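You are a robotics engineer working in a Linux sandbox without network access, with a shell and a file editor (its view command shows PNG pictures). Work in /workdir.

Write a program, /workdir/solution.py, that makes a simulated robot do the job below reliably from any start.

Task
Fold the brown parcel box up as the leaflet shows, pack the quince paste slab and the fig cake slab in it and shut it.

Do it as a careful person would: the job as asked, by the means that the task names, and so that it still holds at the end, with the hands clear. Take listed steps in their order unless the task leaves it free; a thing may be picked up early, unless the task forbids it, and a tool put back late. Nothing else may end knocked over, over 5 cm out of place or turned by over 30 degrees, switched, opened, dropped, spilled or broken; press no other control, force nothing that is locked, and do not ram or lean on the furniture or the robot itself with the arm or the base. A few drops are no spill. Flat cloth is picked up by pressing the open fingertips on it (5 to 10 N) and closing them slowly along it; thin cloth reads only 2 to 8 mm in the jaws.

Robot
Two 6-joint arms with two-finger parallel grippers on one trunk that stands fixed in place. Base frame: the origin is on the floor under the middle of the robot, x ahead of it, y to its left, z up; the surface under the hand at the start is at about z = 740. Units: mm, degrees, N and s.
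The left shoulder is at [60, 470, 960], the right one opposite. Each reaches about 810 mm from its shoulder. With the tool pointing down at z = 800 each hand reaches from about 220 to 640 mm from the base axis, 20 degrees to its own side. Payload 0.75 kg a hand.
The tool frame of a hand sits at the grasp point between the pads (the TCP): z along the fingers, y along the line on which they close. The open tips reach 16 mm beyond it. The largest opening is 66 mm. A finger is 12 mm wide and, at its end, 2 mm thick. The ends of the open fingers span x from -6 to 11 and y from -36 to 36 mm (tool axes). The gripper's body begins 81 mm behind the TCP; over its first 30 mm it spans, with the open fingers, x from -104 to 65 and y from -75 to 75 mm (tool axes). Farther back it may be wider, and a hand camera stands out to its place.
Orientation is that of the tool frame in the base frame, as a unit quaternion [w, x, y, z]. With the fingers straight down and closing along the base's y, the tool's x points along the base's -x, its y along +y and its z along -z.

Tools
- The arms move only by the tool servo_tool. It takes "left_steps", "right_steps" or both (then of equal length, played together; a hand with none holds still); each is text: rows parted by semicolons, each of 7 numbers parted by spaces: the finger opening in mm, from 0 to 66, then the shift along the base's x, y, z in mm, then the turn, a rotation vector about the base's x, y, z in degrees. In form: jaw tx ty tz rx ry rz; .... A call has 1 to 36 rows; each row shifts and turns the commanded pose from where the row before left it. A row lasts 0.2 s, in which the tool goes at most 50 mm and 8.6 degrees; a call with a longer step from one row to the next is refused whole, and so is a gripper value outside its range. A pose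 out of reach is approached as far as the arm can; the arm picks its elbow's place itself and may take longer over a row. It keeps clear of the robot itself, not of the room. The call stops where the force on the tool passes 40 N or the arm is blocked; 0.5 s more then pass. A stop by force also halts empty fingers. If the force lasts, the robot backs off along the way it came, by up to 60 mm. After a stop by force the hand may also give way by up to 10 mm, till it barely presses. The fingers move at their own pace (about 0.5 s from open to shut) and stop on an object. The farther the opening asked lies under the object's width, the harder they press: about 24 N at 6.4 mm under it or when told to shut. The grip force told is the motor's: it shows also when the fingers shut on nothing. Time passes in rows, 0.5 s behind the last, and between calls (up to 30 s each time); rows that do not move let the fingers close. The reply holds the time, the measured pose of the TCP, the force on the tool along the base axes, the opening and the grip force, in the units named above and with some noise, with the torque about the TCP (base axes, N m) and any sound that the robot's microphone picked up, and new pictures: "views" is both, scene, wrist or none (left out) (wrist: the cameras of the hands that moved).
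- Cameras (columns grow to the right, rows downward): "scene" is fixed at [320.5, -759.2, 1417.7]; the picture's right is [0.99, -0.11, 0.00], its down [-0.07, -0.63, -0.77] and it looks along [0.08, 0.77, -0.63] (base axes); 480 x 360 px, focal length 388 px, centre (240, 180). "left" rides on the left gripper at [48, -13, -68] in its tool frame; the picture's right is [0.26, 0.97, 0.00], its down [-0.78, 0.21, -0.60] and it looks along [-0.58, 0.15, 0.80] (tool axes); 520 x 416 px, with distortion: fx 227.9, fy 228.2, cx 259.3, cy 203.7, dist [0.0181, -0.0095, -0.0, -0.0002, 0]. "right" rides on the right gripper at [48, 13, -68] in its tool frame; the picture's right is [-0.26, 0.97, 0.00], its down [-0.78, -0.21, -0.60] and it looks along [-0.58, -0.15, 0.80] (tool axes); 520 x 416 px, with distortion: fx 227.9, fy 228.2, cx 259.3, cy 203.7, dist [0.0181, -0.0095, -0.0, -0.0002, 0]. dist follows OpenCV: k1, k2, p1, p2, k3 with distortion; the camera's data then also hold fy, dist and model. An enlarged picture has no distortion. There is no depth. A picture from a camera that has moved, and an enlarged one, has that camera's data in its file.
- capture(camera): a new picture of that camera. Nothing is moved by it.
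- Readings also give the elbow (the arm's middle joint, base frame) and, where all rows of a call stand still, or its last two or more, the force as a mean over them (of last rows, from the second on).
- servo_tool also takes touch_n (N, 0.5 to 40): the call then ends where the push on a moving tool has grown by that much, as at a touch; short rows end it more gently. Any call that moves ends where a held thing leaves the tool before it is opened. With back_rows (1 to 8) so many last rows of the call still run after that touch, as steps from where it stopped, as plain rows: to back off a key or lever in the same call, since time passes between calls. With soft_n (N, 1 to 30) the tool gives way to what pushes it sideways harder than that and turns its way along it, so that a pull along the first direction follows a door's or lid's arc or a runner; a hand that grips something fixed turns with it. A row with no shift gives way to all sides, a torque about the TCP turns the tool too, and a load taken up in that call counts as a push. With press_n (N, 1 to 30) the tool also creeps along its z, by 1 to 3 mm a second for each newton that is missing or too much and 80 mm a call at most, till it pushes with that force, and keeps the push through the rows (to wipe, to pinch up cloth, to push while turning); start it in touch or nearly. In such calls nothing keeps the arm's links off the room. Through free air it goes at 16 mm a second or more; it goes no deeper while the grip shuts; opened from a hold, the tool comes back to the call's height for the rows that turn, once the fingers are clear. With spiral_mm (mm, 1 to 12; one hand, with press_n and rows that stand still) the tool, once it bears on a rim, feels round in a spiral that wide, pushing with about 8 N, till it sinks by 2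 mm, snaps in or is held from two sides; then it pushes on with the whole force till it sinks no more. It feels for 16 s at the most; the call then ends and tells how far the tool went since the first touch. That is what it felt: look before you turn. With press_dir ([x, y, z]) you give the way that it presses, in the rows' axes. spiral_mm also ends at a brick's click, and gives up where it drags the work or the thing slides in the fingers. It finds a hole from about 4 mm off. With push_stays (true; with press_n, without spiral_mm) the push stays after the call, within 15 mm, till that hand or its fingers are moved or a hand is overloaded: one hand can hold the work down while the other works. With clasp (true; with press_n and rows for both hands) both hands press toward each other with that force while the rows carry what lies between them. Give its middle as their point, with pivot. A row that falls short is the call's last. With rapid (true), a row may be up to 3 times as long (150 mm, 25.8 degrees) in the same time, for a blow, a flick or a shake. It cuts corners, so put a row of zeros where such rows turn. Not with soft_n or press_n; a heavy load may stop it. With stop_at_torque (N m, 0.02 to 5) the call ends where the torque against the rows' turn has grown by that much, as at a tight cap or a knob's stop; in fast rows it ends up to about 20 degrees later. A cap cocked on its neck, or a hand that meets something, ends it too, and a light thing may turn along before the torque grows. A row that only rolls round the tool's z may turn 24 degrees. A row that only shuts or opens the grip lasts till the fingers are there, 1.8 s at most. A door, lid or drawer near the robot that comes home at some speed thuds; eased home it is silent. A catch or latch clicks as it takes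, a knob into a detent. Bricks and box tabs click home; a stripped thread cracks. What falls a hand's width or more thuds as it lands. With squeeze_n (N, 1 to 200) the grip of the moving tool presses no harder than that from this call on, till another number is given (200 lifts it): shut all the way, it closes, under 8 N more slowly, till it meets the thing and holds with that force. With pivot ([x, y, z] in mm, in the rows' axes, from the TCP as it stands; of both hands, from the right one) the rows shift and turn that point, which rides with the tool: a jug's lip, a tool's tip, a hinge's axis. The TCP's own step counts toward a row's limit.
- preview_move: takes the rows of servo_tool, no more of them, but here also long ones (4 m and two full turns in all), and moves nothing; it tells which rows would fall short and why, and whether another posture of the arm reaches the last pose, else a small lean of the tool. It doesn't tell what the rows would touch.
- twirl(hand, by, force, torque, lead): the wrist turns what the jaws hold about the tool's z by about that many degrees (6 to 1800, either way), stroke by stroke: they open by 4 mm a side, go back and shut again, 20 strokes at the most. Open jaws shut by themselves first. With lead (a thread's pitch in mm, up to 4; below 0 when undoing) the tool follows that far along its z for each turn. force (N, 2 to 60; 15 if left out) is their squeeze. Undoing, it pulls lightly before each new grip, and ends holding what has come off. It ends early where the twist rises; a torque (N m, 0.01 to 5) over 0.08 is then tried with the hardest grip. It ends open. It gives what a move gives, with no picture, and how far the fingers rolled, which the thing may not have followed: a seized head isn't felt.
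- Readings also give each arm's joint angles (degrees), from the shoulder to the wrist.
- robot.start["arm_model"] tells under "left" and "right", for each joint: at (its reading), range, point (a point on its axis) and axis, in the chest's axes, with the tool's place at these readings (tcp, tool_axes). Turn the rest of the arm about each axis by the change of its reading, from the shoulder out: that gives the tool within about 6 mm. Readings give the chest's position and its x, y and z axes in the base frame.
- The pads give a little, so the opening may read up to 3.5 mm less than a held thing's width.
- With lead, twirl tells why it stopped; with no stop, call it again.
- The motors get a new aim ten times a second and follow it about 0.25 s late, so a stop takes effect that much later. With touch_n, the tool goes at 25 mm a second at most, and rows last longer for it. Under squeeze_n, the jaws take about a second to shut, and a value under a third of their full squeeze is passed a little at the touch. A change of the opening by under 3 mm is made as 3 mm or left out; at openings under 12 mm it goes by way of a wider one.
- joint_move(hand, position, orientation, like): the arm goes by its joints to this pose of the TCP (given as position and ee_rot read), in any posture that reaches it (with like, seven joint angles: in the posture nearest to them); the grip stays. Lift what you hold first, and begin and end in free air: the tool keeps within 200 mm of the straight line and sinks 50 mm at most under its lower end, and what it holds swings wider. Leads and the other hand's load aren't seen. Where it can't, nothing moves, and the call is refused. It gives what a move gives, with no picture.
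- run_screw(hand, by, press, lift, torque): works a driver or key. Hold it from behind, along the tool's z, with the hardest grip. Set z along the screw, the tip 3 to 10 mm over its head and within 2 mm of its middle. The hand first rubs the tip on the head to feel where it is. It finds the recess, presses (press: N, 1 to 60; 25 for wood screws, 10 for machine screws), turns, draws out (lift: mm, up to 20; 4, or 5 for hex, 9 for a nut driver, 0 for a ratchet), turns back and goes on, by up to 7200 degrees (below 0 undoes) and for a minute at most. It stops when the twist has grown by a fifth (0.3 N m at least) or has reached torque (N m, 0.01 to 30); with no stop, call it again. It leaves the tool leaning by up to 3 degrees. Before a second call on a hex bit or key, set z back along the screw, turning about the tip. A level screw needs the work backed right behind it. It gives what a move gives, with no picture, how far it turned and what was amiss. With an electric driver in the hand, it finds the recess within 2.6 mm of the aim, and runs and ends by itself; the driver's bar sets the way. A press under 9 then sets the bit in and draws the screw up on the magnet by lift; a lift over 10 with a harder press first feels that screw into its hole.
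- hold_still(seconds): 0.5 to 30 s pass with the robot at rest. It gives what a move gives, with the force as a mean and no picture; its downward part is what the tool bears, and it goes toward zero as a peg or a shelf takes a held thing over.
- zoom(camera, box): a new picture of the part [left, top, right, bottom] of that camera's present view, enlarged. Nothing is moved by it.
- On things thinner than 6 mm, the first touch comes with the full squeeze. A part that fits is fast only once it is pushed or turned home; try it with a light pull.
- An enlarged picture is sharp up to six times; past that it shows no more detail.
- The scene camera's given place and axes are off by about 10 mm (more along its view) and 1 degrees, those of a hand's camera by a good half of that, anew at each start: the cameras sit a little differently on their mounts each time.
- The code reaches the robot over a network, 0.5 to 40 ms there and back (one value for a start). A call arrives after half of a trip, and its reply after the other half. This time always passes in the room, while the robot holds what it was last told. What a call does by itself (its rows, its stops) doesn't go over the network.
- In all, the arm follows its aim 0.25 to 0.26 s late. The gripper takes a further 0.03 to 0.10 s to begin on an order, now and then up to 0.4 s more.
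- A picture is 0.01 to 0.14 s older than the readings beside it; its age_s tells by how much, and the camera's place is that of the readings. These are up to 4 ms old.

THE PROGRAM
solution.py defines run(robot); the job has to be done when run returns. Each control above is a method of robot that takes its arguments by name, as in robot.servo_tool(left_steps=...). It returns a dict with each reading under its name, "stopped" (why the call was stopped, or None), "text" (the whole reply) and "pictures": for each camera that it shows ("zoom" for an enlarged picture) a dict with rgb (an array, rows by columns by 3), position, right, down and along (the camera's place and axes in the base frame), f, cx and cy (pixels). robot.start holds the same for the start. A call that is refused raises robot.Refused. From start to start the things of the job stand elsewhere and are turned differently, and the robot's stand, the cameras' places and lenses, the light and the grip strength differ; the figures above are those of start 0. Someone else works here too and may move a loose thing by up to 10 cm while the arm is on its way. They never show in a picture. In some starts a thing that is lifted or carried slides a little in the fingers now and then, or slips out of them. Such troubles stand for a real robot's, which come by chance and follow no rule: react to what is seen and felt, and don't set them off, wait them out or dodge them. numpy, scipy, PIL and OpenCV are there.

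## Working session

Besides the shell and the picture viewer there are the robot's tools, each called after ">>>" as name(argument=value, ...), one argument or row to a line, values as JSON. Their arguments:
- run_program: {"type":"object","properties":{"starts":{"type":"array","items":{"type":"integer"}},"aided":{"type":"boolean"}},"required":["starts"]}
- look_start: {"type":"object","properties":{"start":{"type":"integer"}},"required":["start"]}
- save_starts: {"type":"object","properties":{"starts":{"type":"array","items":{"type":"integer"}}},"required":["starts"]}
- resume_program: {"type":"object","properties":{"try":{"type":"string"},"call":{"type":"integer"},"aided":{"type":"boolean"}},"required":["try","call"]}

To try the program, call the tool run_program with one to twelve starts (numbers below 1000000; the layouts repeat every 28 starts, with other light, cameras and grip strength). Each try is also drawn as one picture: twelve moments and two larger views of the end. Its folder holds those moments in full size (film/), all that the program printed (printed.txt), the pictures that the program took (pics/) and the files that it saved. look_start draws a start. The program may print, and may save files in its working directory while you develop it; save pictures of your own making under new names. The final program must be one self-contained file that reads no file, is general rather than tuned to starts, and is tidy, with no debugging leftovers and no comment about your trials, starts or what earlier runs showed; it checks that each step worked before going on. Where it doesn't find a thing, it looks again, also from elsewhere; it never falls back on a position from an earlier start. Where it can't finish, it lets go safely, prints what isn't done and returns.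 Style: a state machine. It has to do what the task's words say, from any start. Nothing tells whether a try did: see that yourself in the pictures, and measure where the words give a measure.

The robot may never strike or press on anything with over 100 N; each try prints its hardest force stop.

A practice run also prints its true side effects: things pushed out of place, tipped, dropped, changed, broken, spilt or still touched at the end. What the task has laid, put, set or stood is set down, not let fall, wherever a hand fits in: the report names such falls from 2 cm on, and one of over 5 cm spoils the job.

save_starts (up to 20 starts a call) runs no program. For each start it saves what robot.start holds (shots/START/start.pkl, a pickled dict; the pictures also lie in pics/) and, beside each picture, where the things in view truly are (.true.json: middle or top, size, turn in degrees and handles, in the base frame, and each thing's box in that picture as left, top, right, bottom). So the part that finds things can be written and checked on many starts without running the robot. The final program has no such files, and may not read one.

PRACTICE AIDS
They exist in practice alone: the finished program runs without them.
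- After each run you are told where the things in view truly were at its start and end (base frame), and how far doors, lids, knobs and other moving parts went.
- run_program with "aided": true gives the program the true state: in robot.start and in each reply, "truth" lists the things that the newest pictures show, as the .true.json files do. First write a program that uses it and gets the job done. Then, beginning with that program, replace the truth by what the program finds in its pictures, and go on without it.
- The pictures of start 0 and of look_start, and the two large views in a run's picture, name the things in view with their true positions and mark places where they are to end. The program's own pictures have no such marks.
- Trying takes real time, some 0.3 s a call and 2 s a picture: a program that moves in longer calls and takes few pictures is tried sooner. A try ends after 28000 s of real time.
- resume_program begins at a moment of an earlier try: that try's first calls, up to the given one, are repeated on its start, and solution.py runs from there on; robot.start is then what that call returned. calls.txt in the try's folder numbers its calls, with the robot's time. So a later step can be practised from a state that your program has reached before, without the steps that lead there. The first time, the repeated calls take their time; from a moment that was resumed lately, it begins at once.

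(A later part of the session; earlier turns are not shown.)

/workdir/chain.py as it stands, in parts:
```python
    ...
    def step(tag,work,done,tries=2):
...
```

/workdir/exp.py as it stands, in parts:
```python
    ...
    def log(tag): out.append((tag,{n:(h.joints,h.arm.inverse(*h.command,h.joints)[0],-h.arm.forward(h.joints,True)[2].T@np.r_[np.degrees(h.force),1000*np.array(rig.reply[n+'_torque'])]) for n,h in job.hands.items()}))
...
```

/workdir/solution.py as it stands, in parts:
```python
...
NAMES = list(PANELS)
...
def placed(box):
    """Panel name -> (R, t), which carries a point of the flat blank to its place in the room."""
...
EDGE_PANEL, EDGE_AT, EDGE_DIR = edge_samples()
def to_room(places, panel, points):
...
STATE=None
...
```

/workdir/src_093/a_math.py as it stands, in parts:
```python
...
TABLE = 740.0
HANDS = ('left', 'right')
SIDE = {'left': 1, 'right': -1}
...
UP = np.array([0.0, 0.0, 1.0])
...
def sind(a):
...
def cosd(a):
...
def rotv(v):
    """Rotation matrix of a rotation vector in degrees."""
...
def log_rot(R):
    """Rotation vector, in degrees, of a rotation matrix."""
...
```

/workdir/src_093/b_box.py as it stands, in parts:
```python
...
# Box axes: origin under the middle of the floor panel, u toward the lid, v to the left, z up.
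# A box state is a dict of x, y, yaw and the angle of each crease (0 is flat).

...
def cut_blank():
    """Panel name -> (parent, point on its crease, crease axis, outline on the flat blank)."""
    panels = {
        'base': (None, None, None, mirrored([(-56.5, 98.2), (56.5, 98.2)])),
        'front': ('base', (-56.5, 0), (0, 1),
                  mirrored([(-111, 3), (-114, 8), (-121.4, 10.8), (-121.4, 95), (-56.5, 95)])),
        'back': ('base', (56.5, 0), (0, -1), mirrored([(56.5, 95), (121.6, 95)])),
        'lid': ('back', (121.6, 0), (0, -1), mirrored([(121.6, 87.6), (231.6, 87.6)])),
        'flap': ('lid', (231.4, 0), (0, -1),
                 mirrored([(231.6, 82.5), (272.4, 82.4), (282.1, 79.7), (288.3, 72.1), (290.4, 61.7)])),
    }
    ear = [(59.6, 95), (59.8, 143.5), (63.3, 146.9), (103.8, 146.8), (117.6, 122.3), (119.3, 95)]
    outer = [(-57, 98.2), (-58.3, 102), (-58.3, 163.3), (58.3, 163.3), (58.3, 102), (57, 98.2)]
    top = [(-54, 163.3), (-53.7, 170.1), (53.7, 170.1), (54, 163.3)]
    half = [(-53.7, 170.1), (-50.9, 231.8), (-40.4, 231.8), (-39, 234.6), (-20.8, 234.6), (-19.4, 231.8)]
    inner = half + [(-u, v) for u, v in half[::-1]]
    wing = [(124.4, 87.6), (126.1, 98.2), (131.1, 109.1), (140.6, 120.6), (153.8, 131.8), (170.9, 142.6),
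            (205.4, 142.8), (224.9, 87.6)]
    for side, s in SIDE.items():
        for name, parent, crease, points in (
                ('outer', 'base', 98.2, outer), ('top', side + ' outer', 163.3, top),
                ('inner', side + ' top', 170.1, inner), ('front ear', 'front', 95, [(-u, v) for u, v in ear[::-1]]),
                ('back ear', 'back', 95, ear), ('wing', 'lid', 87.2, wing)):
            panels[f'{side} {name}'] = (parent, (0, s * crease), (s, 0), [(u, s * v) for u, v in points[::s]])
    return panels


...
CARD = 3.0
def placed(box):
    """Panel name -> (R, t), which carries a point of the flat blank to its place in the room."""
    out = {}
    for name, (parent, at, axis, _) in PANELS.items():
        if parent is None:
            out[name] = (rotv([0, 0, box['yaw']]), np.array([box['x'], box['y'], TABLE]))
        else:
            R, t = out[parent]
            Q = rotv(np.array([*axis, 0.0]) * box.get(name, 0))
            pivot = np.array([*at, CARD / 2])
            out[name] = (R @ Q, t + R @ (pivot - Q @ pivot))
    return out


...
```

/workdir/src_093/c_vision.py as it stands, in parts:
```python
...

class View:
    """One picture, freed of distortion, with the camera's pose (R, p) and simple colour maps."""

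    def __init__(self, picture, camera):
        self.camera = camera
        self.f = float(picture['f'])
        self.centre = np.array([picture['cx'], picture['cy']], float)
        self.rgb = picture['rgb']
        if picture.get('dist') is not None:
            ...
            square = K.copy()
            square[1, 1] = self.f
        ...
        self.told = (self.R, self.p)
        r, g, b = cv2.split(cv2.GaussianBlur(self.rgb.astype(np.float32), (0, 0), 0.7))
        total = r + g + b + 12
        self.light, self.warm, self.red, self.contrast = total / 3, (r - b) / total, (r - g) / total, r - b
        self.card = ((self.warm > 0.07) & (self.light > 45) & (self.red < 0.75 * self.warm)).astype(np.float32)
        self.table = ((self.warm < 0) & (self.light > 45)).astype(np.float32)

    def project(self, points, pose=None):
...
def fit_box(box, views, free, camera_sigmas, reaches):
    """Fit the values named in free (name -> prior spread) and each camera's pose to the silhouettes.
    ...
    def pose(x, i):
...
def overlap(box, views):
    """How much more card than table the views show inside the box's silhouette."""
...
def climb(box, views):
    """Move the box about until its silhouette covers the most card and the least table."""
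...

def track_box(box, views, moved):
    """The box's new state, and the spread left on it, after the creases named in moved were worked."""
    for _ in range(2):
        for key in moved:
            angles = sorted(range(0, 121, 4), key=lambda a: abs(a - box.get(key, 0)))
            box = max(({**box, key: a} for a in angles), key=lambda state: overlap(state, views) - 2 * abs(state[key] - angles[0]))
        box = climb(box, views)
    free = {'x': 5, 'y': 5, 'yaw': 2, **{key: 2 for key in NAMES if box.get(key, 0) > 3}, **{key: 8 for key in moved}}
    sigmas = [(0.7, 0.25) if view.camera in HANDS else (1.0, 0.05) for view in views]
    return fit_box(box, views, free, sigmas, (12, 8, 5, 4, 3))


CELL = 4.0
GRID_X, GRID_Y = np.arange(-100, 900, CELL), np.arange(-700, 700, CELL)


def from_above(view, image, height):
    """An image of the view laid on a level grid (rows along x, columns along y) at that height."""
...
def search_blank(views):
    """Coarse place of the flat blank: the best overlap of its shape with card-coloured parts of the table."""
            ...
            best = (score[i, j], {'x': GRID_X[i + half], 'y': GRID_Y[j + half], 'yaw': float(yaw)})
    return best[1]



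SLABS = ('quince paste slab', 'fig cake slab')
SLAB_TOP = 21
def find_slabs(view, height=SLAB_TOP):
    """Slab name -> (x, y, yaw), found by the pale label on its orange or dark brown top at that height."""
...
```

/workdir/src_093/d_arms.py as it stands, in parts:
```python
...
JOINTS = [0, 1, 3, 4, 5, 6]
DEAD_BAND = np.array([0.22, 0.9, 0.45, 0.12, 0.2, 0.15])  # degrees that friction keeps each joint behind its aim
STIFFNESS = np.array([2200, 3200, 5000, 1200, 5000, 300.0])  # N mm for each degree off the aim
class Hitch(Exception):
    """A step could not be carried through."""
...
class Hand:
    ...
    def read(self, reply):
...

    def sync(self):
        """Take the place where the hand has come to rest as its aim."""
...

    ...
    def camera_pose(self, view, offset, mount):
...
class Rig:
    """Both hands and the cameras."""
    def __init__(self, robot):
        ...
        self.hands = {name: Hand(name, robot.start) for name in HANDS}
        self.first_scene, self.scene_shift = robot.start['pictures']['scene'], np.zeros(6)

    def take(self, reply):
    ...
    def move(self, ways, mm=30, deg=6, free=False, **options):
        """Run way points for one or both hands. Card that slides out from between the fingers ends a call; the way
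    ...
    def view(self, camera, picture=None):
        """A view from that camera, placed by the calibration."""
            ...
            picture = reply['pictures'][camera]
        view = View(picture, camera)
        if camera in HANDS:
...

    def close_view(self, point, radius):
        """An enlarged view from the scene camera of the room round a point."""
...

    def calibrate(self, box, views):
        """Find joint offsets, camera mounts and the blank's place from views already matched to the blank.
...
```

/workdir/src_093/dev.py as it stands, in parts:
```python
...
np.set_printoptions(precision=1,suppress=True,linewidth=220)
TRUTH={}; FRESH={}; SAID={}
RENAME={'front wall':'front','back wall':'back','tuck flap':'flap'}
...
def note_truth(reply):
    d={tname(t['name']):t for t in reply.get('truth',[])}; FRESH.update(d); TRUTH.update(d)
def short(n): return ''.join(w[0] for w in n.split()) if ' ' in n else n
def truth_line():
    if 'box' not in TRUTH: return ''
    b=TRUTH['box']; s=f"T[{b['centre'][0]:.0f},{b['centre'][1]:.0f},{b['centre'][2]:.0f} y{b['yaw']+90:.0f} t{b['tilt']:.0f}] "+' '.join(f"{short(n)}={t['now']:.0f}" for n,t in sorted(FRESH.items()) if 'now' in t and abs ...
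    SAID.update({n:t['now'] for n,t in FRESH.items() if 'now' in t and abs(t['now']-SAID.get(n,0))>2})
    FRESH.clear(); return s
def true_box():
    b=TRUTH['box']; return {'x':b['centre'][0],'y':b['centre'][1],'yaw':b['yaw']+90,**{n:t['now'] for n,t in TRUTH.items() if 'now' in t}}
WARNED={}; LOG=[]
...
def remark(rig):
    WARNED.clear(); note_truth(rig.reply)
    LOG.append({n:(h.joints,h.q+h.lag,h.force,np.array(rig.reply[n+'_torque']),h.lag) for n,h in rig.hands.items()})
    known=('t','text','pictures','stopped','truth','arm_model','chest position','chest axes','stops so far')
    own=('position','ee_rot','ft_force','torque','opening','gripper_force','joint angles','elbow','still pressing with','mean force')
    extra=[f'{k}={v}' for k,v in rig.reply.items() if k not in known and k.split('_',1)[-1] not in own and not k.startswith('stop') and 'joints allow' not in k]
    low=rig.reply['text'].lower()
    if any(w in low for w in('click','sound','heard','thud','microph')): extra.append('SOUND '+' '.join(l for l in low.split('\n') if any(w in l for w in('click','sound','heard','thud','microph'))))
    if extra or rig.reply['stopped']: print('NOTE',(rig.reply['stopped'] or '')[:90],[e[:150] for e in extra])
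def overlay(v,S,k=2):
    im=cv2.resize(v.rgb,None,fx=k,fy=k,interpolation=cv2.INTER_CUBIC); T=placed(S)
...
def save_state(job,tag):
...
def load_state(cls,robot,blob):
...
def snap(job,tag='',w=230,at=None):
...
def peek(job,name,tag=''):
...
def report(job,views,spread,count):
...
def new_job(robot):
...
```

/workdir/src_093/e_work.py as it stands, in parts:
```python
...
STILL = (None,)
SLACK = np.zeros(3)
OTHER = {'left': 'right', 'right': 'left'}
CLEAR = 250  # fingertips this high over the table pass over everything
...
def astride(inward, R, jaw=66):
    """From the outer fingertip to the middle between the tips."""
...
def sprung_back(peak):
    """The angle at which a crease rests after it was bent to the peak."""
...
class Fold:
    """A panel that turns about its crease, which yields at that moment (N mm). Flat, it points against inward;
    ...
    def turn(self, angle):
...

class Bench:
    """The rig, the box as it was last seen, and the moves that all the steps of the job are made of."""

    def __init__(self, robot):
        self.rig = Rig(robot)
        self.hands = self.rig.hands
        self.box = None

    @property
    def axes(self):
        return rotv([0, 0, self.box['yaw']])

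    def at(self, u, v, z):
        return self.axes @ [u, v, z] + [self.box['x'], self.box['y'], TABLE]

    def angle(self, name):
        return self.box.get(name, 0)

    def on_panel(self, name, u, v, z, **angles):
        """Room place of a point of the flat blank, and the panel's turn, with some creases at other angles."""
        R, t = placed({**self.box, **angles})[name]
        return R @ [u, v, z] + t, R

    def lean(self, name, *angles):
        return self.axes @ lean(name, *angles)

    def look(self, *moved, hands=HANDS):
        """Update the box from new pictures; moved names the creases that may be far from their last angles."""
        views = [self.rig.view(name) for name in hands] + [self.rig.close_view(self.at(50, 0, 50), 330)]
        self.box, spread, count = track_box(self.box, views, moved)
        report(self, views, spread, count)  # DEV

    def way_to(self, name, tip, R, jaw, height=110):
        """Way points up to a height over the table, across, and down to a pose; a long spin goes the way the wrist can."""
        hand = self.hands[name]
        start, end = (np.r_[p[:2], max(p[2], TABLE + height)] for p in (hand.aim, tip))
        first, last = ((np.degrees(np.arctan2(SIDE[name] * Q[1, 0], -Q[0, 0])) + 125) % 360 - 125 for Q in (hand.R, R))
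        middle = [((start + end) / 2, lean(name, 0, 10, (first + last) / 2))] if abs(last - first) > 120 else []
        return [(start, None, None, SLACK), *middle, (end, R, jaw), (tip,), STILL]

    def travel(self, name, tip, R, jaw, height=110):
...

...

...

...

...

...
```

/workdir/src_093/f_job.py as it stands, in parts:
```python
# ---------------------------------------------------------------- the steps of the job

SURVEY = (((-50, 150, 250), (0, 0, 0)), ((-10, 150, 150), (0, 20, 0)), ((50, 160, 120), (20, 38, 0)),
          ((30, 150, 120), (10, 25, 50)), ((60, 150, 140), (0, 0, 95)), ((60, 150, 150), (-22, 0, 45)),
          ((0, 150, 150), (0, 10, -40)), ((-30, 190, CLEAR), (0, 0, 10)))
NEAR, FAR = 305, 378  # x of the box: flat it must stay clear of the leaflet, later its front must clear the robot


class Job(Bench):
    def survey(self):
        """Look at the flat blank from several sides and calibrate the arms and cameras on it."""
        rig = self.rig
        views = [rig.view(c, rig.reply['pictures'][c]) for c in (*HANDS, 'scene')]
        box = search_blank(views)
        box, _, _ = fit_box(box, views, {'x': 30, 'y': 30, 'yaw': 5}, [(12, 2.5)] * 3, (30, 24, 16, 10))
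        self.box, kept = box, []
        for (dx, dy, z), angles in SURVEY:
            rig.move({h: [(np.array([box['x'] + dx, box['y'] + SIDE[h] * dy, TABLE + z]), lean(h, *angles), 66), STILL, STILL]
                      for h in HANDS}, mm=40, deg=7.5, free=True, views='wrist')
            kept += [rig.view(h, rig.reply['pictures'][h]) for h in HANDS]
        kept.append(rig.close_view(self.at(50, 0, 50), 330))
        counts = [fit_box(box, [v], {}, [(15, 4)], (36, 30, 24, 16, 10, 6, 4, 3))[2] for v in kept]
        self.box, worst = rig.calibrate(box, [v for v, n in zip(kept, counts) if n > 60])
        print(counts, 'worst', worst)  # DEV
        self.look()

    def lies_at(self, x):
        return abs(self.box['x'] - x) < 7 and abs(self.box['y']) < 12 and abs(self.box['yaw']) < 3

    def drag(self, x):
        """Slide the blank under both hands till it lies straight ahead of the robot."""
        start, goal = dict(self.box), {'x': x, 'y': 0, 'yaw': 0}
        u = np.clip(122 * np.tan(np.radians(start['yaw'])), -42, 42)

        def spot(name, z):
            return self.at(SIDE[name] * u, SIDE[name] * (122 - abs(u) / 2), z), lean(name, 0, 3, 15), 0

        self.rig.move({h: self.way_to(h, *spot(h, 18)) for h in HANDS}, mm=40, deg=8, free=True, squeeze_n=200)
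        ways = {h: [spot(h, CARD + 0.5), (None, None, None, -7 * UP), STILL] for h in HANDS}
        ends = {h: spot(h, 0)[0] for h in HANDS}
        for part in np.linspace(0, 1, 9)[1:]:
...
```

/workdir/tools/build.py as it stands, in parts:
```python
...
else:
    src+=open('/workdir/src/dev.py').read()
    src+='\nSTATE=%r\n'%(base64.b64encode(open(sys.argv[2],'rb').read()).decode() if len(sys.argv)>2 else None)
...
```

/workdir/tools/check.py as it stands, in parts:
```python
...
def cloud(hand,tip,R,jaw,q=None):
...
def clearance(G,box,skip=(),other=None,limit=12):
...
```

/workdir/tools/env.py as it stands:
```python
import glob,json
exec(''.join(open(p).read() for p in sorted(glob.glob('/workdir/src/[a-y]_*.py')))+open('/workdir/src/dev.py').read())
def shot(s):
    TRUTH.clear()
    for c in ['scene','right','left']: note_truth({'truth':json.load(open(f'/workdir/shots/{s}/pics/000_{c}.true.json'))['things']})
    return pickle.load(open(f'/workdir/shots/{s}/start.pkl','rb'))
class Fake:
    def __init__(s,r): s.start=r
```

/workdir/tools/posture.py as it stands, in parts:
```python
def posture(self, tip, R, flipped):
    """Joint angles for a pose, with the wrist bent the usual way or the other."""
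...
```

```bash
cd /workdir && python3 - <<'E'
import re
def sub(path,old,new,count=1):
    s=open(path).read(); assert old in s,(path,old[:60]); open(path,'w').write(s.replace(old,new,count))
sub('src/c_vision.py','''class View:
    """One picture, freed of distortion, with the camera's pose (R, p) and simple colour maps."""

    def __init__(self, picture, camera):
''','''TABLE_COLOUR = np.array([150, 168, 186], np.float32)


def white_balance(rgb):
    """Gains that give the table top, the bluest of the bright things in a picture, its usual colour."""
    pixels = cv2.blur(rgb, (3, 3))[::4, ::4].reshape(-1, 3).astype(np.float32)
    pixels = pixels[pixels.sum(1) > 0.6 * np.percentile(pixels.sum(1), 85)]
    warm = (pixels[:, 0] - pixels[:, 2]) / pixels.sum(1)
    return TABLE_COLOUR / np.median(pixels[warm < np.percentile(warm, 15) + 0.04], axis=0)


class View:
    """One picture, freed of distortion, with the camera's pose (R, p) and simple colour maps."""

    def __init__(self, picture, camera, gains):
''')
sub('src/c_vision.py','''        r, g, b = cv2.split(cv2.GaussianBlur(self.rgb.astype(np.float32), (0, 0), 0.7))
        total = r + g + b + 12
        self.light, self.warm, self.red, self.contrast = total / 3, (r - b) / total, (r - g) / total, r - b
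        self.card = ((self.warm > 0.07) & (self.light > 45) & (self.red < 0.75 * self.warm)).astype(np.float32)
        self.table = ((self.warm < 0) & (self.light > 45)).astype(np.float32)
''','''        r, g, b = cv2.split(cv2.GaussianBlur(self.rgb * gains, (0, 0), 0.7))
        total = r + g + b + 12
        self.warm, self.red, self.contrast = (r - b) / total, (r - g) / total, r - b
        bluish = total[(self.warm < -0.03) & (total > 0.5 * np.percentile(total, 85))]
        self.light = total / (np.median(bluish) if len(bluish) > 2000 else TABLE_COLOUR.sum())
        self.card = ((self.warm > 0.07) & (self.light > 0.27) & (self.red < 0.75 * self.warm)).astype(np.float32)
        self.table = ((self.warm < -0.005) & (self.light > 0.47)).astype(np.float32)
''')
sub('src/d_arms.py','''        self.first_scene, self.scene_shift = robot.start['pictures']['scene'], np.zeros(6)
''','''        self.gains = {camera: white_balance(picture['rgb']) for camera, picture in robot.start['pictures'].items()}
        self.first_scene, self.scene_shift = robot.start['pictures']['scene'], np.zeros(6)
''')
sub('src/d_arms.py','View(picture, camera)','View(picture, camera, self.gains[camera])')
sub('src/d_arms.py','[0.22, 0.9, 0.45, 0.12, 0.2, 0.15]','[0.18, 1.05, 0.47, 0.15, 0.25, 0.1]')
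sub('src/b_box.py','''            out[name] = (rotv([0, 0, box['yaw']]), np.array([box['x'], box['y'], TABLE]))
        else:
            R, t = out[parent]
            Q = rotv(np.array([*axis, 0.0]) * box.get(name, 0))
            pivot = np.array([*at, CARD / 2])
            out[name] = (R @ Q, t + R @ (pivot - Q @ pivot))
''','''X''')
sub('src/b_box.py','''        if parent is None:
X''','''        R, t = out[parent] if parent else (rotv([0, 0, box['yaw']]), np.array([box['x'], box['y'], TABLE]))
        Q = rotv(np.array([*axis, 0.0]) * box.get(name, 0))
        pivot = np.array([*at, CARD / 2])
        out[name] = (R @ Q, t + R @ (pivot - Q @ pivot))
''')
sub('src/b_box.py',"'base': (None, None, None,","'base': (None, (56.5, 0), (0, 1),")
sub('src/b_box.py',"angle of each crease (0 is flat).","angle of each crease (0 is flat); that of the base is how far\n# the box has tipped over backward.")
E
cat > /tmp/t1.py <<'E'
exec(open('/workdir/tools/env.py').read())
import time
for s in range(28):
    r=shot(s); rig=Rig(Fake(r)); t=time.time()
    views=[rig.view(c,r['pictures'][c]) for c in (*HANDS,'scene')]
    box=search_blank(views); box,_,n=fit_box(box,views,{'x':30,'y':30,'yaw':5},[(12,2.5)]*3,(30,24,16,10))
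    T=true_box()
    print(s,'err',np.array([box[k]-T[k] for k in('x','y','yaw')]),'box',[T[k] for k in('x','y','yaw')],[ (TRUTH[k]['centre'][:2],TRUTH[k]['yaw']) if k in TRUTH else None for k in SLABS],[[k[0] for k in find_slabs(v)] for v in views])
E
python3 /tmp/t1.py
```

```text
0 err [-1.2  3.2  0.6] box [331.0, 38.0, 1.0] [([463.0, 295.0], -106.0), ([377.0, -335.0], -114.0)] [['q'], ['f'], ['f']]
1 err [3.7 5.  0.6] box [334.0, -54.0, 3.0] [([351.0, 340.0], 29.0), ([490.0, -339.0], -94.0)] [['q'], [], ['q']]
2 err [-10.7   0.9  -0.8] box [335.0, 85.0, 10.0] [([418.0, 397.0], -151.0), ([507.0, -219.0], -39.0)] [['q'], ['f'], ['q']]
3 err [6.8 1.5 0.6] box [338.0, -7.0, 34.0] [([312.0, 343.0], 80.0), ([529.0, -360.0], -68.0)] [['q'], [], ['f']]
4 err [-38.9  -2.6  -1.8] box [288.0, 38.0, 16.0] [([460.0, 358.0], -72.0), ([436.0, -198.0], -145.0)] [['q'], [], ['q']]
5 err [ 3.6 -5.  -0.7] box [361.0, -56.0, 10.0] [([363.0, 244.0], 140.0), ([427.0, -387.0], 132.0)] [['q'], ['f'], ['q']]
6 err [ 4.1  6.8 -0.5] box [361.0, 84.0, 27.0] [([330.0, 416.0], 62.0), ([541.0, -249.0], -46.0)] [['q'], ['f'], ['f']]
7 err [ 7.1 -3.8 -1. ] box [337.0, -35.0, 1.0] [([382.0, 311.0], 140.0), ([461.0, -475.0], -163.0)] [['q'], ['f'], ['f']]
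8 err [5.6 5.3 0.3] box [342.0, -113.0, -20.0] [([324.0, 272.0], -46.0), ([534.0, -354.0], -57.0)] [['q'], ['f'], ['q']]
9 err [ 6.9 -0.1 -0.2] box [317.0, -82.0, 31.0] [([500.0, 290.0], 91.0), ([474.0, -324.0], 59.0)] [[], [], ['f']]
10 err [-2.8 -2.4 -0.1] box [305.0, -57.0, -24.0] [([380.0, 377.0], -146.0), ([490.0, -332.0], -150.0)] [['q'], [], ['f']]
11 err [ 0.9 -3.  -0.6] box [333.0, -14.0, 28.0] [([578.0, 254.0], 175.0), ([482.0, -347.0], -5.0)] [['q'], ['f'], ['q']]
12 err [3.1 0.5 0.5] box [345.0, -56.0, 3.0] [([302.0, 257.0], -84.0), ([535.0, -302.0], -32.0)] [['q'], ['f'], ['f']]
13 err [-7.1 -4.2 -0.1] box [275.0, -82.0, -19.0] [([425.0, 229.0], 79.0), ([348.0, -394.0], -91.0)] [[], ['f'], []]
14 err [-0.6 -6.4 -0.4] box [333.0, 41.0, -36.0] [([299.0, 424.0], 17.0), ([493.0, -353.0], -94.0)] [['q'], [], ['q']]
15 err [-5.1  4.9 -0.4] box [339.0, 7.0, -11.0] [([324.0, 304.0], 50.0), ([468.0, -222.0], 16.0)] [['q'], ['f'], ['q']]
16 err [ 9.5 -2.6  0.7] box [330.0, -39.0, 6.0] [([471.0, 234.0], -178.0), ([477.0, -388.0], 106.0)] [['q'], ['f'], ['f']]
17 err [ 5.3  5.4 -0.5] box [328.0, -99.0, -2.0] [([508.0, 125.0], 95.0), ([335.0, -465.0], 47.0)] [['q'], ['f'], ['q']]
18 err [3.4 3.5 0.9] box [334.0, -70.0, 27.0] [([349.0, 229.0], -75.0), ([430.0, -378.0], -148.0)] [['q'], ['f'], ['q']]
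19 err [-6.7  4.2  1.8] box [333.0, -16.0, -22.0] [([436.0, 269.0], 130.0), ([301.0, -351.0], 148.0)] [['q'], ['f'], ['f']]
20 err [ 5.3 -3.   1. ] box [338.0, 68.0, -12.0] [([504.0, 344.0], 91.0), ([535.0, -172.0], -44.0)] [['q'], ['f'], ['f', 'q']]
21 err [-2.2  1.3 -0.3] box [345.0, -21.0, -2.0] [([481.0, 213.0], 102.0), ([481.0, -336.0], 73.0)] [['q'], ['f'], ['q']]
22 err [-8.6  2.1  0.8] box [347.0, 38.0, 18.0] [([588.0, 320.0], 74.0), ([371.0, -408.0], -11.0)] [['q'], ['f'], ['f']]
23 err [-3.   1.4 -0.8] box [309.0, 26.0, 23.0] [([472.0, 377.0], 162.0), ([312.0, -262.0], 79.0)] [[], ['f'], ['q']]
24 err [-0.3 -3.1  0.7] box [321.0, 7.0, -12.0] [([347.0, 306.0], -134.0), ([452.0, -274.0], -135.0)] [['q'], ['f'], ['f', 'q']]
25 err [ 3.3 -3.6  0.7] box [336.0, -10.0, -30.0] [([440.0, 335.0], 20.0), ([566.0, -344.0], 138.0)] [[], [], ['q']]
26 err [ 7.7  4.8 -0.1] box [320.0, -4.0, -28.0] [([451.0, 351.0], 135.0), ([587.0, -351.0], -100.0)] [[], [], ['q']]
27 err [-3.5 -1.4  0.8] box [293.0, -139.0, -9.0] [([508.0, 264.0], 53.0), ([395.0, -464.0], 92.0)] [[], ['f'], ['q']]
```

```bash
cd /workdir && cat > /tmp/t2.py <<'E'
exec(open('/workdir/tools/env.py').read())
r=shot(4); rig=Rig(Fake(r))
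views=[rig.view(c,r['pictures'][c]) for c in (*HANDS,'scene')]
b0=search_blank(views); print(b0); box,_,n=fit_box(b0,views,{'x':30,'y':30,'yaw':5},[(12,2.5)]*3,(30,24,16,10)); print(box,n,[(v.p-v.told[1],log_rot(v.R@v.told[0].T)) for v in views])
a=[cv2.resize(overlay(v,box),(420,336)) for v in views]; b=[cv2.resize(np.dstack([v.card,v.card*.5,v.table])*255,(420,336)).astype(np.uint8) for v in views]
cv2.imwrite('v/a.png',np.vstack([np.hstack(a),np.hstack(b)])[...,::-1])
E
python3 /tmp/t2.py
```

```text
{'x': np.float64(248.0), 'y': np.float64(28.0), 'yaw': 16.0}
{'x': np.float64(249.10482465226477), 'y': np.float64(35.443057537143865), 'yaw': np.float64(14.238217658210182)} 354 [(array([-15.2,  -6.7,   8.3]), array([-2.5,  2.2, -1.4])), (array([14.2, 12.5, -3.8]), array([ 3. , -1.7, -0.9])), (array([ 0.8, -7. , -1.4]), array([ 0.3, -0.2,  0. ]))]
```

View /workdir/v/a.png

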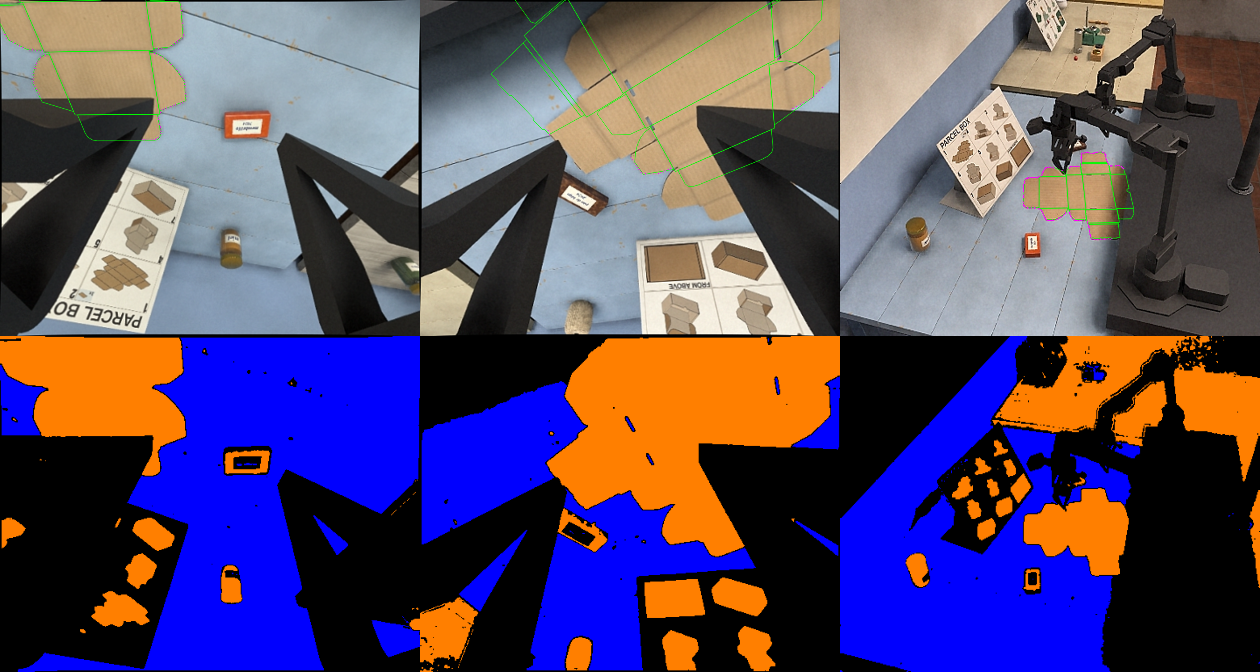

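```bash
cd /workdir && python3 - <<'E'
def sub(path,old,new,count=1):
    s=open(path).read(); assert old in s,(path,old[:60]); open(path,'w').write(s.replace(old,new,count))
def between(path,a,b,new):
    s=open(path).read(); i=s.index(a); j=s.index(b,i) if b else len(s); open(path,'w').write(s[:i]+new+s[j:])
open('tools/ed.py','w').write('''def sub(path,old,new,count=1):
    path='/workdir/src/'+path if '/' not in path else path
    s=open(path).read(); assert old in s,(path,old[:60]); open(path,'w').write(s.replace(old,new,count))
def between(path,a,b,new):
    path='/workdir/src/'+path if '/' not in path else path
    s=open(path).read(); i=s.index(a); j=s.index(b,i+1) if b else len(s); open(path,'w').write(s[:i]+new+s[j:])
''')
between('src/c_vision.py','def track_box','CELL = 4.0','''def track_box(box, views, moved):
    """The box's new state after the creases named in moved were worked, and how many edge points agree with it."""
    before = dict(box)
    for _ in range(2):
        for key in moved:
            last = before.get(key, 0)
            trials = [{**box, key: a} for a in (last, *np.arange(0 if key == 'lid' else max(0, last - 8), 95, 4))]
            box = max(trials, key=lambda state: overlap(state, views) - 2 * abs(state[key] - last))
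        tipped = np.linspace(0, box.get('back', 0), 7) if box.get('back', 0) < 60 else [0]
        box = max(({**box, 'base': a} for a in tipped), key=lambda state: overlap(state, views) - 30 * state['base'])
        box = climb(box, views)
    free = {'x': 5, 'y': 5, 'yaw': 2, **{key: 2 for key in NAMES if box.get(key, 0) > 3}, **{key: 8 for key in moved}}
    sigmas = [(0.7, 0.25) if view.camera in HANDS else (1.0, 0.05) for view in views]
    return fit_box(box, views, free, sigmas, (12, 8, 5, 4, 3))


''')
sub('src/c_vision.py','''    return best[1]



SLABS''','''    return best[1]


SLABS''')
between('src/d_arms.py','        view = View(picture, camera, self','    def close_view','''        view = View(picture, camera, self.gains[camera])
        if camera in HANDS:
            p, R = self.hands[camera].told
            view.joints, view.in_tool = self.hands[camera].joints, (R.T @ view.R, R.T @ (view.p - p))
        return self.place(view)

    def place(self, view):
        if view.camera in HANDS:
            hand = self.hands[view.camera]
            view.R, view.p = hand.camera_pose(view, hand.offset, hand.mount)
        else:
            view.R, view.p = rotv(self.scene_shift[3:]) @ view.told[0], view.told[1] + self.scene_shift[:3]
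        return view

''')
between('src/e_work.py','class Bench:',None,'''class Bench:
    """The rig, the things as they were last seen, and the moves that all the steps of the job are made of."""

    def __init__(self, robot):
        self.rig = Rig(robot)
        self.hands = self.rig.hands
        self.box, self.slabs = None, {}

    @property
    def axes(self):
        return rotv([0, 0, self.box['yaw']])

    def at(self, u, v, z):
        return self.axes @ [u, v, z] + [self.box['x'], self.box['y'], TABLE]

    def angle(self, name):
        return self.box.get(name, 0)

    def on_panel(self, name, u, v, z, **angles):
        """Room place of a point of the flat blank, and the panel's turn, with some creases at other angles."""
        R, t = placed({**self.box, **angles})[name]
        return R @ [u, v, z] + t, R

    def lean(self, name, *angles):
        return self.axes @ lean(name, *angles)

    def look(self, *moved, hands=HANDS):
        """Stand back and update the box and the slabs; moved names the creases that may be far from their last angles."""
        for _ in range(2):
            self.stand_back(hands)
            before = self.at(0, 0, 0)
            views = [self.rig.view(name) for name in hands] + [self.rig.close_view(self.at(50, 0, 50), 330)]
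            self.box, spread, count = track_box(self.box, views, moved)
            report(self, views, spread, count)  # DEV
            for view in views[:-1]:
                self.slabs.update(find_slabs(view))
            if np.linalg.norm(self.at(0, 0, 0) - before) < 40:
                break

    def way_to(self, name, tip, R, jaw, height):
        """Way points up to a height over the table, across, and down to a pose; a long spin goes the way the wrist can."""
        hand = self.hands[name]
        start, end = (np.r_[p[:2], max(p[2], TABLE + height)] for p in (hand.aim, tip))
        first, last = ((np.degrees(np.arctan2(SIDE[name] * Q[1, 0], -Q[0, 0])) + 135) % 360 - 135 for Q in (hand.R, R))
        middle = [((start + end) / 2, lean(name, 0, 10, (first + last) / 2))] if abs(last - first) > 120 else []
        return [(start, None, None, SLACK), *middle, (end, R, jaw), (tip,), STILL]

    def travel(self, poses, height=130):
        """Take hands through free air to poses (tip, axes, jaw)."""
        self.rig.move({h: self.way_to(h, *pose[:3], height) for h, pose in poses.items()}, mm=40, deg=8, free=True, squeeze_n=200)

    def approach(self, poses, back, height=130):
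        """Bring hands to poses along their fingers, from that far back; a halt just short of them takes out the sag."""
        self.travel({h: (tip - back * R[:, 2], R, jaw) for h, (tip, R, jaw) in poses.items()}, height)
        self.rig.move({h: [(tip - 10 * R[:, 2], R), STILL] for h, (tip, R, _) in poses.items()}, mm=15, free=True)
        self.rig.move({h: [pose, STILL] for h, pose in poses.items()}, mm=5)

    def pinch(self, poses, jaw, back, height=130):
        """Take card between the fingers at poses (tip, axes)."""
        self.approach({h: (*pose[:2], jaw) for h, pose in poses.items()}, back, height)
        self.rig.move({h: [(None, None, 0), STILL, STILL] for h in poses})
        for h in poses: peek(self, h, 'pinched')  # DEV
        if not all(self.hands[h].holds for h in poses):
            raise Hitch('the fingers have missed the card')

    def let_go(self, names):
        """Stop pushing, open the fingers that hold something and draw the hands straight back."""
        ways = {}
        for name in names:
            hand = self.hands[name]
            jaw = min(66, hand.opening + 30) if hand.holds else None
            ways[name] = [(hand.tip, None, None, SLACK), (None, None, jaw), STILL, STILL, (hand.tip - 45 * hand.axes[:, 2],)]
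        self.rig.move(ways, mm=20)

    def stand_back(self, names=HANDS):
        """Take the hands up and away to where their cameras see the whole box."""
        busy = [h for h in names if self.hands[h].holds or self.hands[h].push.any()]
        if busy:
            self.let_go(busy)
        posts = {h: np.array([self.box['x'] - 30, self.box['y'] + SIDE[h] * 190, TABLE + CLEAR]) for h in names}
        self.travel({h: (post, lean(h, 0, 0, 10), 66) for h, post in posts.items()}, CLEAR)

    def hold(self, name, u, v, R, force=17, height=110):
        """Pin the card to the table with the shut fingertips."""
        spot = self.at(u, v, CARD + 0.5)
        self.travel({name: (spot + 14 * UP, R, 0)}, height)
        self.rig.move({name: [(spot, R), (None, None, None, -force * UP), STILL]}, mm=5)

    def work(self, name, way, mm=9, deg=6, **options):
        """Run way points that push on the card. If the other hand pins it, that one meets the level part of the push."""
        path, other = self.hands[name].path(way, mm, deg), self.hands[OTHER[name]]
        ways = {name: path}
        if other.push[2] < -1:
            ways[other.name] = [(None, None, None, np.r_[-0.8 * push[:2], other.push[2]]) for *_, push in path]
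        self.rig.move(ways, mm + 1, deg + 1, **options)

    def scoop(self, name, fold, R, peak=46):
        """Give a flat panel a first bend: the outer finger lands beside its edge, presses on the edge and lifts it."""
        shift = astride(fold.inward, R) + (5 * abs(R[2, 0]) + 0.7 - CARD / 2) * UP

        def ramp(height):
            return fold.at(0) + shift - (4.5 + 1.2 * height) * fold.inward + height * UP

        self.travel({name: (ramp(14), R, 66)}, 110)
        self.rig.move({name: [(ramp(7), R), STILL]}, mm=5, free=True)
        self.rig.move({name: [(ramp(1.5), R), STILL]}, mm=5, free=True)
        self.rig.move({name: [(ramp(0), R), (fold.at(0) + shift,)]}, mm=2)
        log('   down', self.axes.T @ (self.hands[name].tip - self.hands[name].aim))  # DEV
        way = [(fold.at(a) + shift, R, 66, fold.push(a, min(1, a / 8), 1.9)) for a in (0, 2, 4, 8, *range(16, peak + 1, 6))]
        self.work(name, way)
        peek(self, name, 'scooped')  # DEV
        rest = fold.at(sprung_back(peak)) + shift
        self.work(name, [(rest, R, 66, SLACK), (rest - 8 * fold.inward + 10 * UP,)])

    def fold_over(self, name, fold, R, rest, peak, depth=15, once_under=None):
        """Get the outer finger under a bent panel's edge, push the panel round to the peak and ease it back."""
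        along, end = R[:, 2], max(rest, sprung_back(peak))
        flush = np.degrees(np.arctan2(-along[2], along @ fold.inward))
        first = min(depth, (fold.at(rest, side=1)[2] - TABLE - 4) / -along[2] - 5 * abs(R[2, 0]))

        def place(a, load=0.0, gap=0.0, height=0.0):
            deep = np.interp(a, [rest + 15, max(flush, rest + 16)], [first, depth])
            finger = fold.at(a, side=1) + deep * along if a < flush else fold.at(a, fold.length - deep, 1)
            jaw = np.interp(a, [35, 75, 120], [66, 32, 22])
            return finger + astride(fold.inward, R, jaw) - gap * fold.inward + height * UP, R, jaw, fold.push(a, load, load / 2)

        if np.linalg.norm(self.hands[name].aim - place(rest)[0]) > 45:
            self.travel({name: place(rest, 0, 11, 30)}, 110)
        self.rig.move({name: [place(rest, 0, 11, 8), STILL]}, free=True)
        self.work(name, [place(rest, 0, 11), place(rest)])
        if once_under:
            once_under()
        way = [place(a, min(1, (a - rest) / (0.75 * rest + 14))) for a in (*np.arange(rest + 6, peak - 4, 8), peak)]
        self.work(name, way + [STILL], squeeze_n=10)
        peek(self, name, 'peak')  # DEV
        way = [place(a, (a - end) / (peak - end)) for a in np.linspace(peak, end, 7)[1:]]
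        self.work(name, way + [place(end, 0, 8, 20), place(end, 0, 14, 50), STILL], mm=15)

    def fold_tabs(self, tab, folds, grips, forks, peak):
        """Fold in the tabs on both sides of an upright panel, one by one, while the other hand holds the panel still.
        A tab is pinched and twisted round; then one finger pushes it on and crimps it flat against the panel."""
        rig = self.rig

        def grip(name, angle, away=0):
            R = folds[name].turn(angle) @ grips[name]
            return folds[name].at(angle) - away * R[:, 2], R

        def fork(name, angle, gap=0, away=0):
            fold, R = folds[name], forks[name]
            finger = fold.at(angle, 32, 1) - (4 + gap) * fold.inward
            jaw = 32 * sind(max(angle, 90)) + np.interp(angle, [90, 150], [10, 3])
            return finger - jaw / 2 * fold.up - away * R[:, 2], R, jaw + gap / 2

        self.pinch({h: grip(h, self.angle(f'{h} {tab}')) for h in HANDS}, 40, 50)
        for name in HANDS:
            key, hand = f'{name} {tab}', self.hands[name]
            if self.angle(key) < 45:
                rig.move({name: [grip(name, a) for a in np.linspace(self.angle(key), peak, 20)] + [STILL]}, deg=8)
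                peek(self, name, 'twisted')  # DEV
                if not hand.holds:
                    raise Hitch(f'the {key} has slipped out')
                self.box[key] = sprung_back(peak) - 5
                rig.move({name: [grip(name, a) for a in np.linspace(peak, self.angle(key), 11)]}, deg=8)
            rig.move({name: [(None, None, 30), STILL, STILL, grip(name, self.angle(key), 50), fork(name, 45, 16, 55), STILL]},
                     deg=8, free=True)
            rig.move({name: [fork(name, 45, 16), STILL]}, mm=15, free=True)
            rig.move({name: [fork(name, a) for a in range(45, 151, 7)] + [STILL]}, mm=6)
            rig.move({name: [(*fork(name, 172)[:2], 0), STILL, STILL]}, squeeze_n=16)
            peek(self, name, 'crimped')  # DEV
            if not 2.8 < hand.opening < 12:
                raise Hitch(f'the {key} has not folded flat')
            self.box[key] = 90
        rig.move({h: [fork(h, a) for a in range(150, 79, -10)] + [fork(h, 80, 16), fork(h, 80, 16, 60)] for h in HANDS}, squeeze_n=200)


''')
open('src/f_job.py','w').write('''# ---------------------------------------------------------------- the steps of the job

SURVEY = (((-50, 150, 250), (0, 0, 0)), ((-10, 150, 150), (0, 20, 0)), ((50, 160, 120), (20, 38, 0)),
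          ((30, 150, 120), (10, 25, 50)), ((60, 150, 140), (0, 0, 95)), ((60, 150, 150), (-22, 0, 45)),
          ((0, 150, 150), (0, 10, -40)), ((-30, 190, CLEAR), (0, 0, 10)))
LOOKOUTS = ((430, 360), (520, 260), (340, 440), (480, 480), (420, 180))

# Places for the box. Flat, it has to stay clear of the leaflet; its front wall can only be got at well away from
# the robot; and the flap stands so high that it has to be near the right shoulder.
NEAR, FAR, MIDDLE, RIGHT = (285, 0), (380, 0), (345, 0), (335, -115)
ASIDE = ((420, 410), (400, 470), (470, 480))


class Job(Bench):
    def __init__(self, robot):
        super().__init__(robot)
        self.calibrated = False
        self.locked, self.packed = set(), set()

    def survey(self):
        """Look at the flat blank from several sides and calibrate the arms and cameras on it."""
        rig = self.rig
        self.box = box = search_blank([rig.view(camera) for camera in (*HANDS, 'scene')])
        if box is None:
            self.travel({h: (np.array([400, SIDE[h] * 150, TABLE + 300]), lean(h), 66) for h in HANDS}, CLEAR)
            raise Hitch('the flat box is not to be seen')
        views = []
        for (dx, dy, z), angles in SURVEY:
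            spots = {h: np.array([max(box['x'], 310) + dx, box['y'] + SIDE[h] * dy, TABLE + z]) for h in HANDS}
            rig.move({h: [(spots[h], lean(h, *angles), 66), STILL, STILL] for h in HANDS}, mm=40, deg=7.5, free=True, views='wrist')
            views += [rig.view(h, rig.reply['pictures'][h]) for h in HANDS]
        views.append(rig.close_view(self.at(50, 0, 50), 330))
        for first in (True, False):
            seen = [v for v in views if fit_box(climb(box, [v]) if first else box, [v], {}, [(15, 4)], (30, 24, 16, 10, 6, 4, 3))[2] > 60]
            box, misfit = rig.calibrate(box, seen)
            log('calibrated', len(seen), round(misfit, 2), *(np.r_[h.offset, h.mount] for h in self.hands.values()), rig.scene_shift)  # DEV
            views = [rig.place(v) for v in views]
        self.box, self.calibrated = box, len(seen) >= 12 and misfit < 1.5
        for view in views[:-1]:
            self.slabs.update(find_slabs(view))

    # ---- the slabs

    def seek(self, slab):
        """Look for a slab over both sides of the table."""
        self.slabs.pop(slab, None)
        for x, y in LOOKOUTS:
            self.travel({h: (np.array([x, SIDE[h] * y, TABLE + CLEAR]), lean(h), 66) for h in HANDS}, CLEAR)
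            for h in HANDS:
                self.slabs.update(find_slabs(self.rig.view(h)))
            if slab in self.slabs:
                return
        raise Hitch(f'the {slab} is not to be seen')

    def lies_aside(self, slab):
        return slab in self.packed or slab in self.slabs and 345 < self.slabs[slab][0] < 510 and abs(self.slabs[slab][1]) > 345

    def slab_grip(self, name, slab, tilt):
        """Pose that takes a slab across its width."""
        x, y, yaw = self.slabs[slab]
        spin = (15 - SIDE[name] * yaw) % 180 - 15
        return np.array([x, y, TABLE + 8]), rotv(UP * SIDE[name] * (180 - spin)) @ lean(name, tilt, 0, 180)

    def pick_up(self, slab, tilt):
        """Take a slab gently; the hand looks at it again from close above before it goes down. Returns the hand."""
        if slab not in self.slabs:
            self.seek(slab)
        name = HANDS[int(self.slabs[slab][1] < 0)]
        for _ in range(3):
            spot, R = self.slab_grip(name, slab, tilt)
            self.travel({name: (spot + 45 * UP, R, 66)}, 0)
            seen = find_slabs(self.rig.view(name))
            log('   slab', seen, TRUTH.get(slab, {}).get('centre'), TRUTH.get(slab, {}).get('yaw'))  # DEV
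            if slab not in seen:
                self.seek(slab)
                raise Hitch(f'the {slab} is not where it was')
            shift, self.slabs[slab] = seen[slab] - self.slabs[slab], seen[slab]
            if np.hypot(*shift[:2]) < 8 and abs(sind(shift[2])) < 0.1:
                break
        spot, R = spot + np.r_[shift[:2], 0], rotv(UP * ((shift[2] + 90) % 180 - 90)) @ R
        self.rig.move({name: [(spot + 25 * UP, R), (spot + 8 * UP,), STILL]}, mm=10, free=True)
        self.rig.move({name: [(spot, R), STILL]}, mm=4)
        self.rig.move({name: [(None, None, 0), STILL, STILL]}, squeeze_n=4)
        peek(self, name, 'gripped')  # DEV
        self.check_grip(name, slab)
        return name

    def check_grip(self, name, slab):
        if not 38 < self.hands[name].opening < 54:
            del self.slabs[slab]
            raise Hitch(f'the {slab} is not in the fingers')

    def set_down(self, name, slab, spot, R):
        hand = self.hands[name]
        self.rig.move({name: [(spot + 8 * UP, R), STILL]}, mm=15, free=True)
        self.check_grip(name, slab)
        self.rig.move({name: [(spot, R, None, -1.5 * UP), STILL]}, mm=4)
        peek(self, name, 'down')  # DEV
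        self.rig.move({name: [(None, None, min(66, hand.opening + 12), SLACK), STILL, STILL, (spot + 95 * UP,), STILL]}, mm=20)
        del self.slabs[slab]
        self.slabs.update(find_slabs(self.rig.view(name)))
        log('   set', self.slabs.get(slab), TRUTH.get(slab, {}).get('centre'), TRUTH.get(slab, {}).get('yaw'))  # DEV

    def put_aside(self, slab):
        """Carry a slab, low over the table, out of the room that the box and the hands need."""
        if slab not in self.slabs:
            return self.seek(slab)
        name = self.pick_up(slab, 0)
        hand, card = self.hands[name], to_room(placed(self.box), EDGE_PANEL, np.c_[EDGE_AT, np.zeros(len(EDGE_AT))])
        spots = [np.array([x, SIDE[name] * y, hand.tip[2]]) for x, y in ASIDE]
        spot, R = max(spots, key=lambda p: min(85, np.linalg.norm(card - p, axis=1).min())), hand.axes
        self.rig.move({name: [(hand.aim + 16 * UP,), STILL]}, mm=8, free=True)
        self.rig.move({name: [(spot + 16 * UP, R), STILL]}, mm=20, free=True)
        self.set_down(name, slab, spot, R)

    def pack(self, slab):
        """Set a slab down in its hand's half of the box; the hand leans away from the lid."""
        self.bring(MIDDLE, 30, 8)
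        name = self.pick_up(slab, -12)
        hand = self.hands[name]
        spot = self.at(3, SIDE[name] * (58 - hand.opening / 2), hand.tip[2] - TABLE + CARD)
        R = self.lean(name, -12, 0, 180)
        beside = self.at(-30, SIDE[name] * 300, 105)
        way = [(hand.aim + 97 * UP,), (beside, R), (self.at(-10, SIDE[name] * 37, 105),), (spot + 80 * UP,), STILL]
        self.rig.move({name: way}, mm=25, deg=7, free=True)
        peek(self, name, 'over')  # DEV
        self.check_grip(name, slab)
        self.set_down(name, slab, spot, R)
        if slab in self.slabs and np.linalg.norm(self.slabs[slab][:2] - spot[:2]) < 20:
            self.packed.add(slab)

    # ---- the end walls and their ears

    def bring(self, place, slack=8, turn=4):
        """Slide the box under both hands till it lies square to the robot at that place."""
        for _ in range(3):
            if max(abs(self.box['x'] - place[0]), abs(self.box['y'] - place[1]) / 2) < slack and abs(self.box['yaw']) < turn:
                return
            self.drag({'x': place[0], 'y': place[1], 'yaw': 0})
            self.look()
        raise Hitch('the box does not slide into place')

    def wall_top(self, name, height=0):
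        """Pose with both fingertips on the top of that hand's side wall, clear of the lid's way."""
        return self.at(-12, SIDE[name] * 93, 73 + height), self.lean(name, 0, 56, -90), 66

    def drag(self, goal):
        start = dict(self.box)
        u = np.clip(122 * np.tan(np.radians(start['yaw'])), -42, 42)

        def spot(name, height=0):
            if self.locked:
                return self.wall_top(name, height)
            return self.at(SIDE[name] * u, SIDE[name] * (122 - abs(u) / 2), CARD + 0.5 + height), lean(name, 0, 3, 15), 0

        self.travel({h: spot(h, 14) for h in HANDS})
        ways = {h: [spot(h), (None, None, None, -7 * UP), STILL] for h in HANDS}
        ends = {h: spot(h)[0] for h in HANDS}
        for part in np.linspace(0, 1, 9)[1:]:
            self.box = {**start, **{key: start[key] + part * (goal[key] - start[key]) for key in goal}}
            for h in HANDS:
                pull, ends[h] = spot(h)[0] - ends[h], spot(h)[0]
                ways[h].append((*spot(h), 2 * pull / max(np.linalg.norm(pull), 1) - 7 * UP))
        self.rig.move({h: way + [STILL] for h, way in ways.items()}, mm=6)

    def fold_back_ear(self, name):
        """Fold a back ear flat onto the back wall, so that it springs back to stand upright."""
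        s, ear = SIDE[name], name + ' back ear'
        self.bring(NEAR, 15)
        self.hold(OTHER[name], 84, -s * 35, self.lean(OTHER[name], 0, 28, 0))
        fold = Fold(self.at(84, s * 95, CARD / 2), self.axes @ [0, -s, 0], 52, 160)
        if self.angle(ear) < 14:
            self.scoop(name, fold, self.lean(name, 0, 8, 0), 52)
        self.fold_over(name, fold, self.lean(name, 0, 25, 0), max(20, self.angle(ear)), 169)

    def ear_grip(self, name, angle, tilt, spin):
        """Pose that pinches a back ear near its tip, with the back wall at that angle to the table."""
        ear = name + ' back ear'
        tip, _ = self.on_panel(ear, 76 + spin / 18, SIDE[name] * 134, CARD / 2, base=0, back=angle, **{ear: 90})
        return tip, self.lean(name, tilt, 0, spin)

    def crease_back(self):
        """Turn the back wall up by both its ears, as far as the wrists can follow, and ease it back to rest."""
        self.bring(NEAR, 30, 8)
        start = self.angle('back')
        peak = min(94, start + 68)
        rest = sprung_back(peak - 4) + 3

        def grips(angle, load=0.0):
            return {h: (*self.ear_grip(h, angle, 22 - (angle - start), 0), None, -load * UP) for h in HANDS}

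        self.pinch(grips(start), 36, 45)
        up = [grips(a, np.interp(a, [start, start + 8, peak], [0, 2, 6])) for a in np.linspace(start, peak, 17)[1:]]
        self.rig.move({h: [step[h] for step in up] + [STILL] for h in HANDS})
        peek(self, 'left', 'raised')  # DEV
        down = [grips(a, np.interp(a, [rest, peak], [1, 6])) for a in np.linspace(peak, rest, 13)[1:]]
        self.rig.move({h: [step[h] for step in down] + [STILL] for h in HANDS})
        self.rig.move({h: [(None, None, 36), STILL, STILL, (tip - 70 * R[:, 2], R, None, SLACK)]
                       for h, (tip, R, *_) in grips(rest).items()})

    def front_fold(self, v):
        return Fold(self.at(-56.5, v, CARD / 2), self.axes @ [1, 0, 0], 64.9, 400)

    def crease_front(self):
        """Lift the front wall off the table and push it nearly upright."""
        self.bring(FAR, 10)
        self.hold('right', -25, 0, self.lean('right', 18, 24, -90), height=140)
        fold, R = self.front_fold(22), self.lean('left', -6, 18, 90)
        if self.angle('front') < 14:
            self.scoop('left', fold, R)
        self.fold_over('left', fold, R, max(18, self.angle('front')), 80)

    def stand_front(self):
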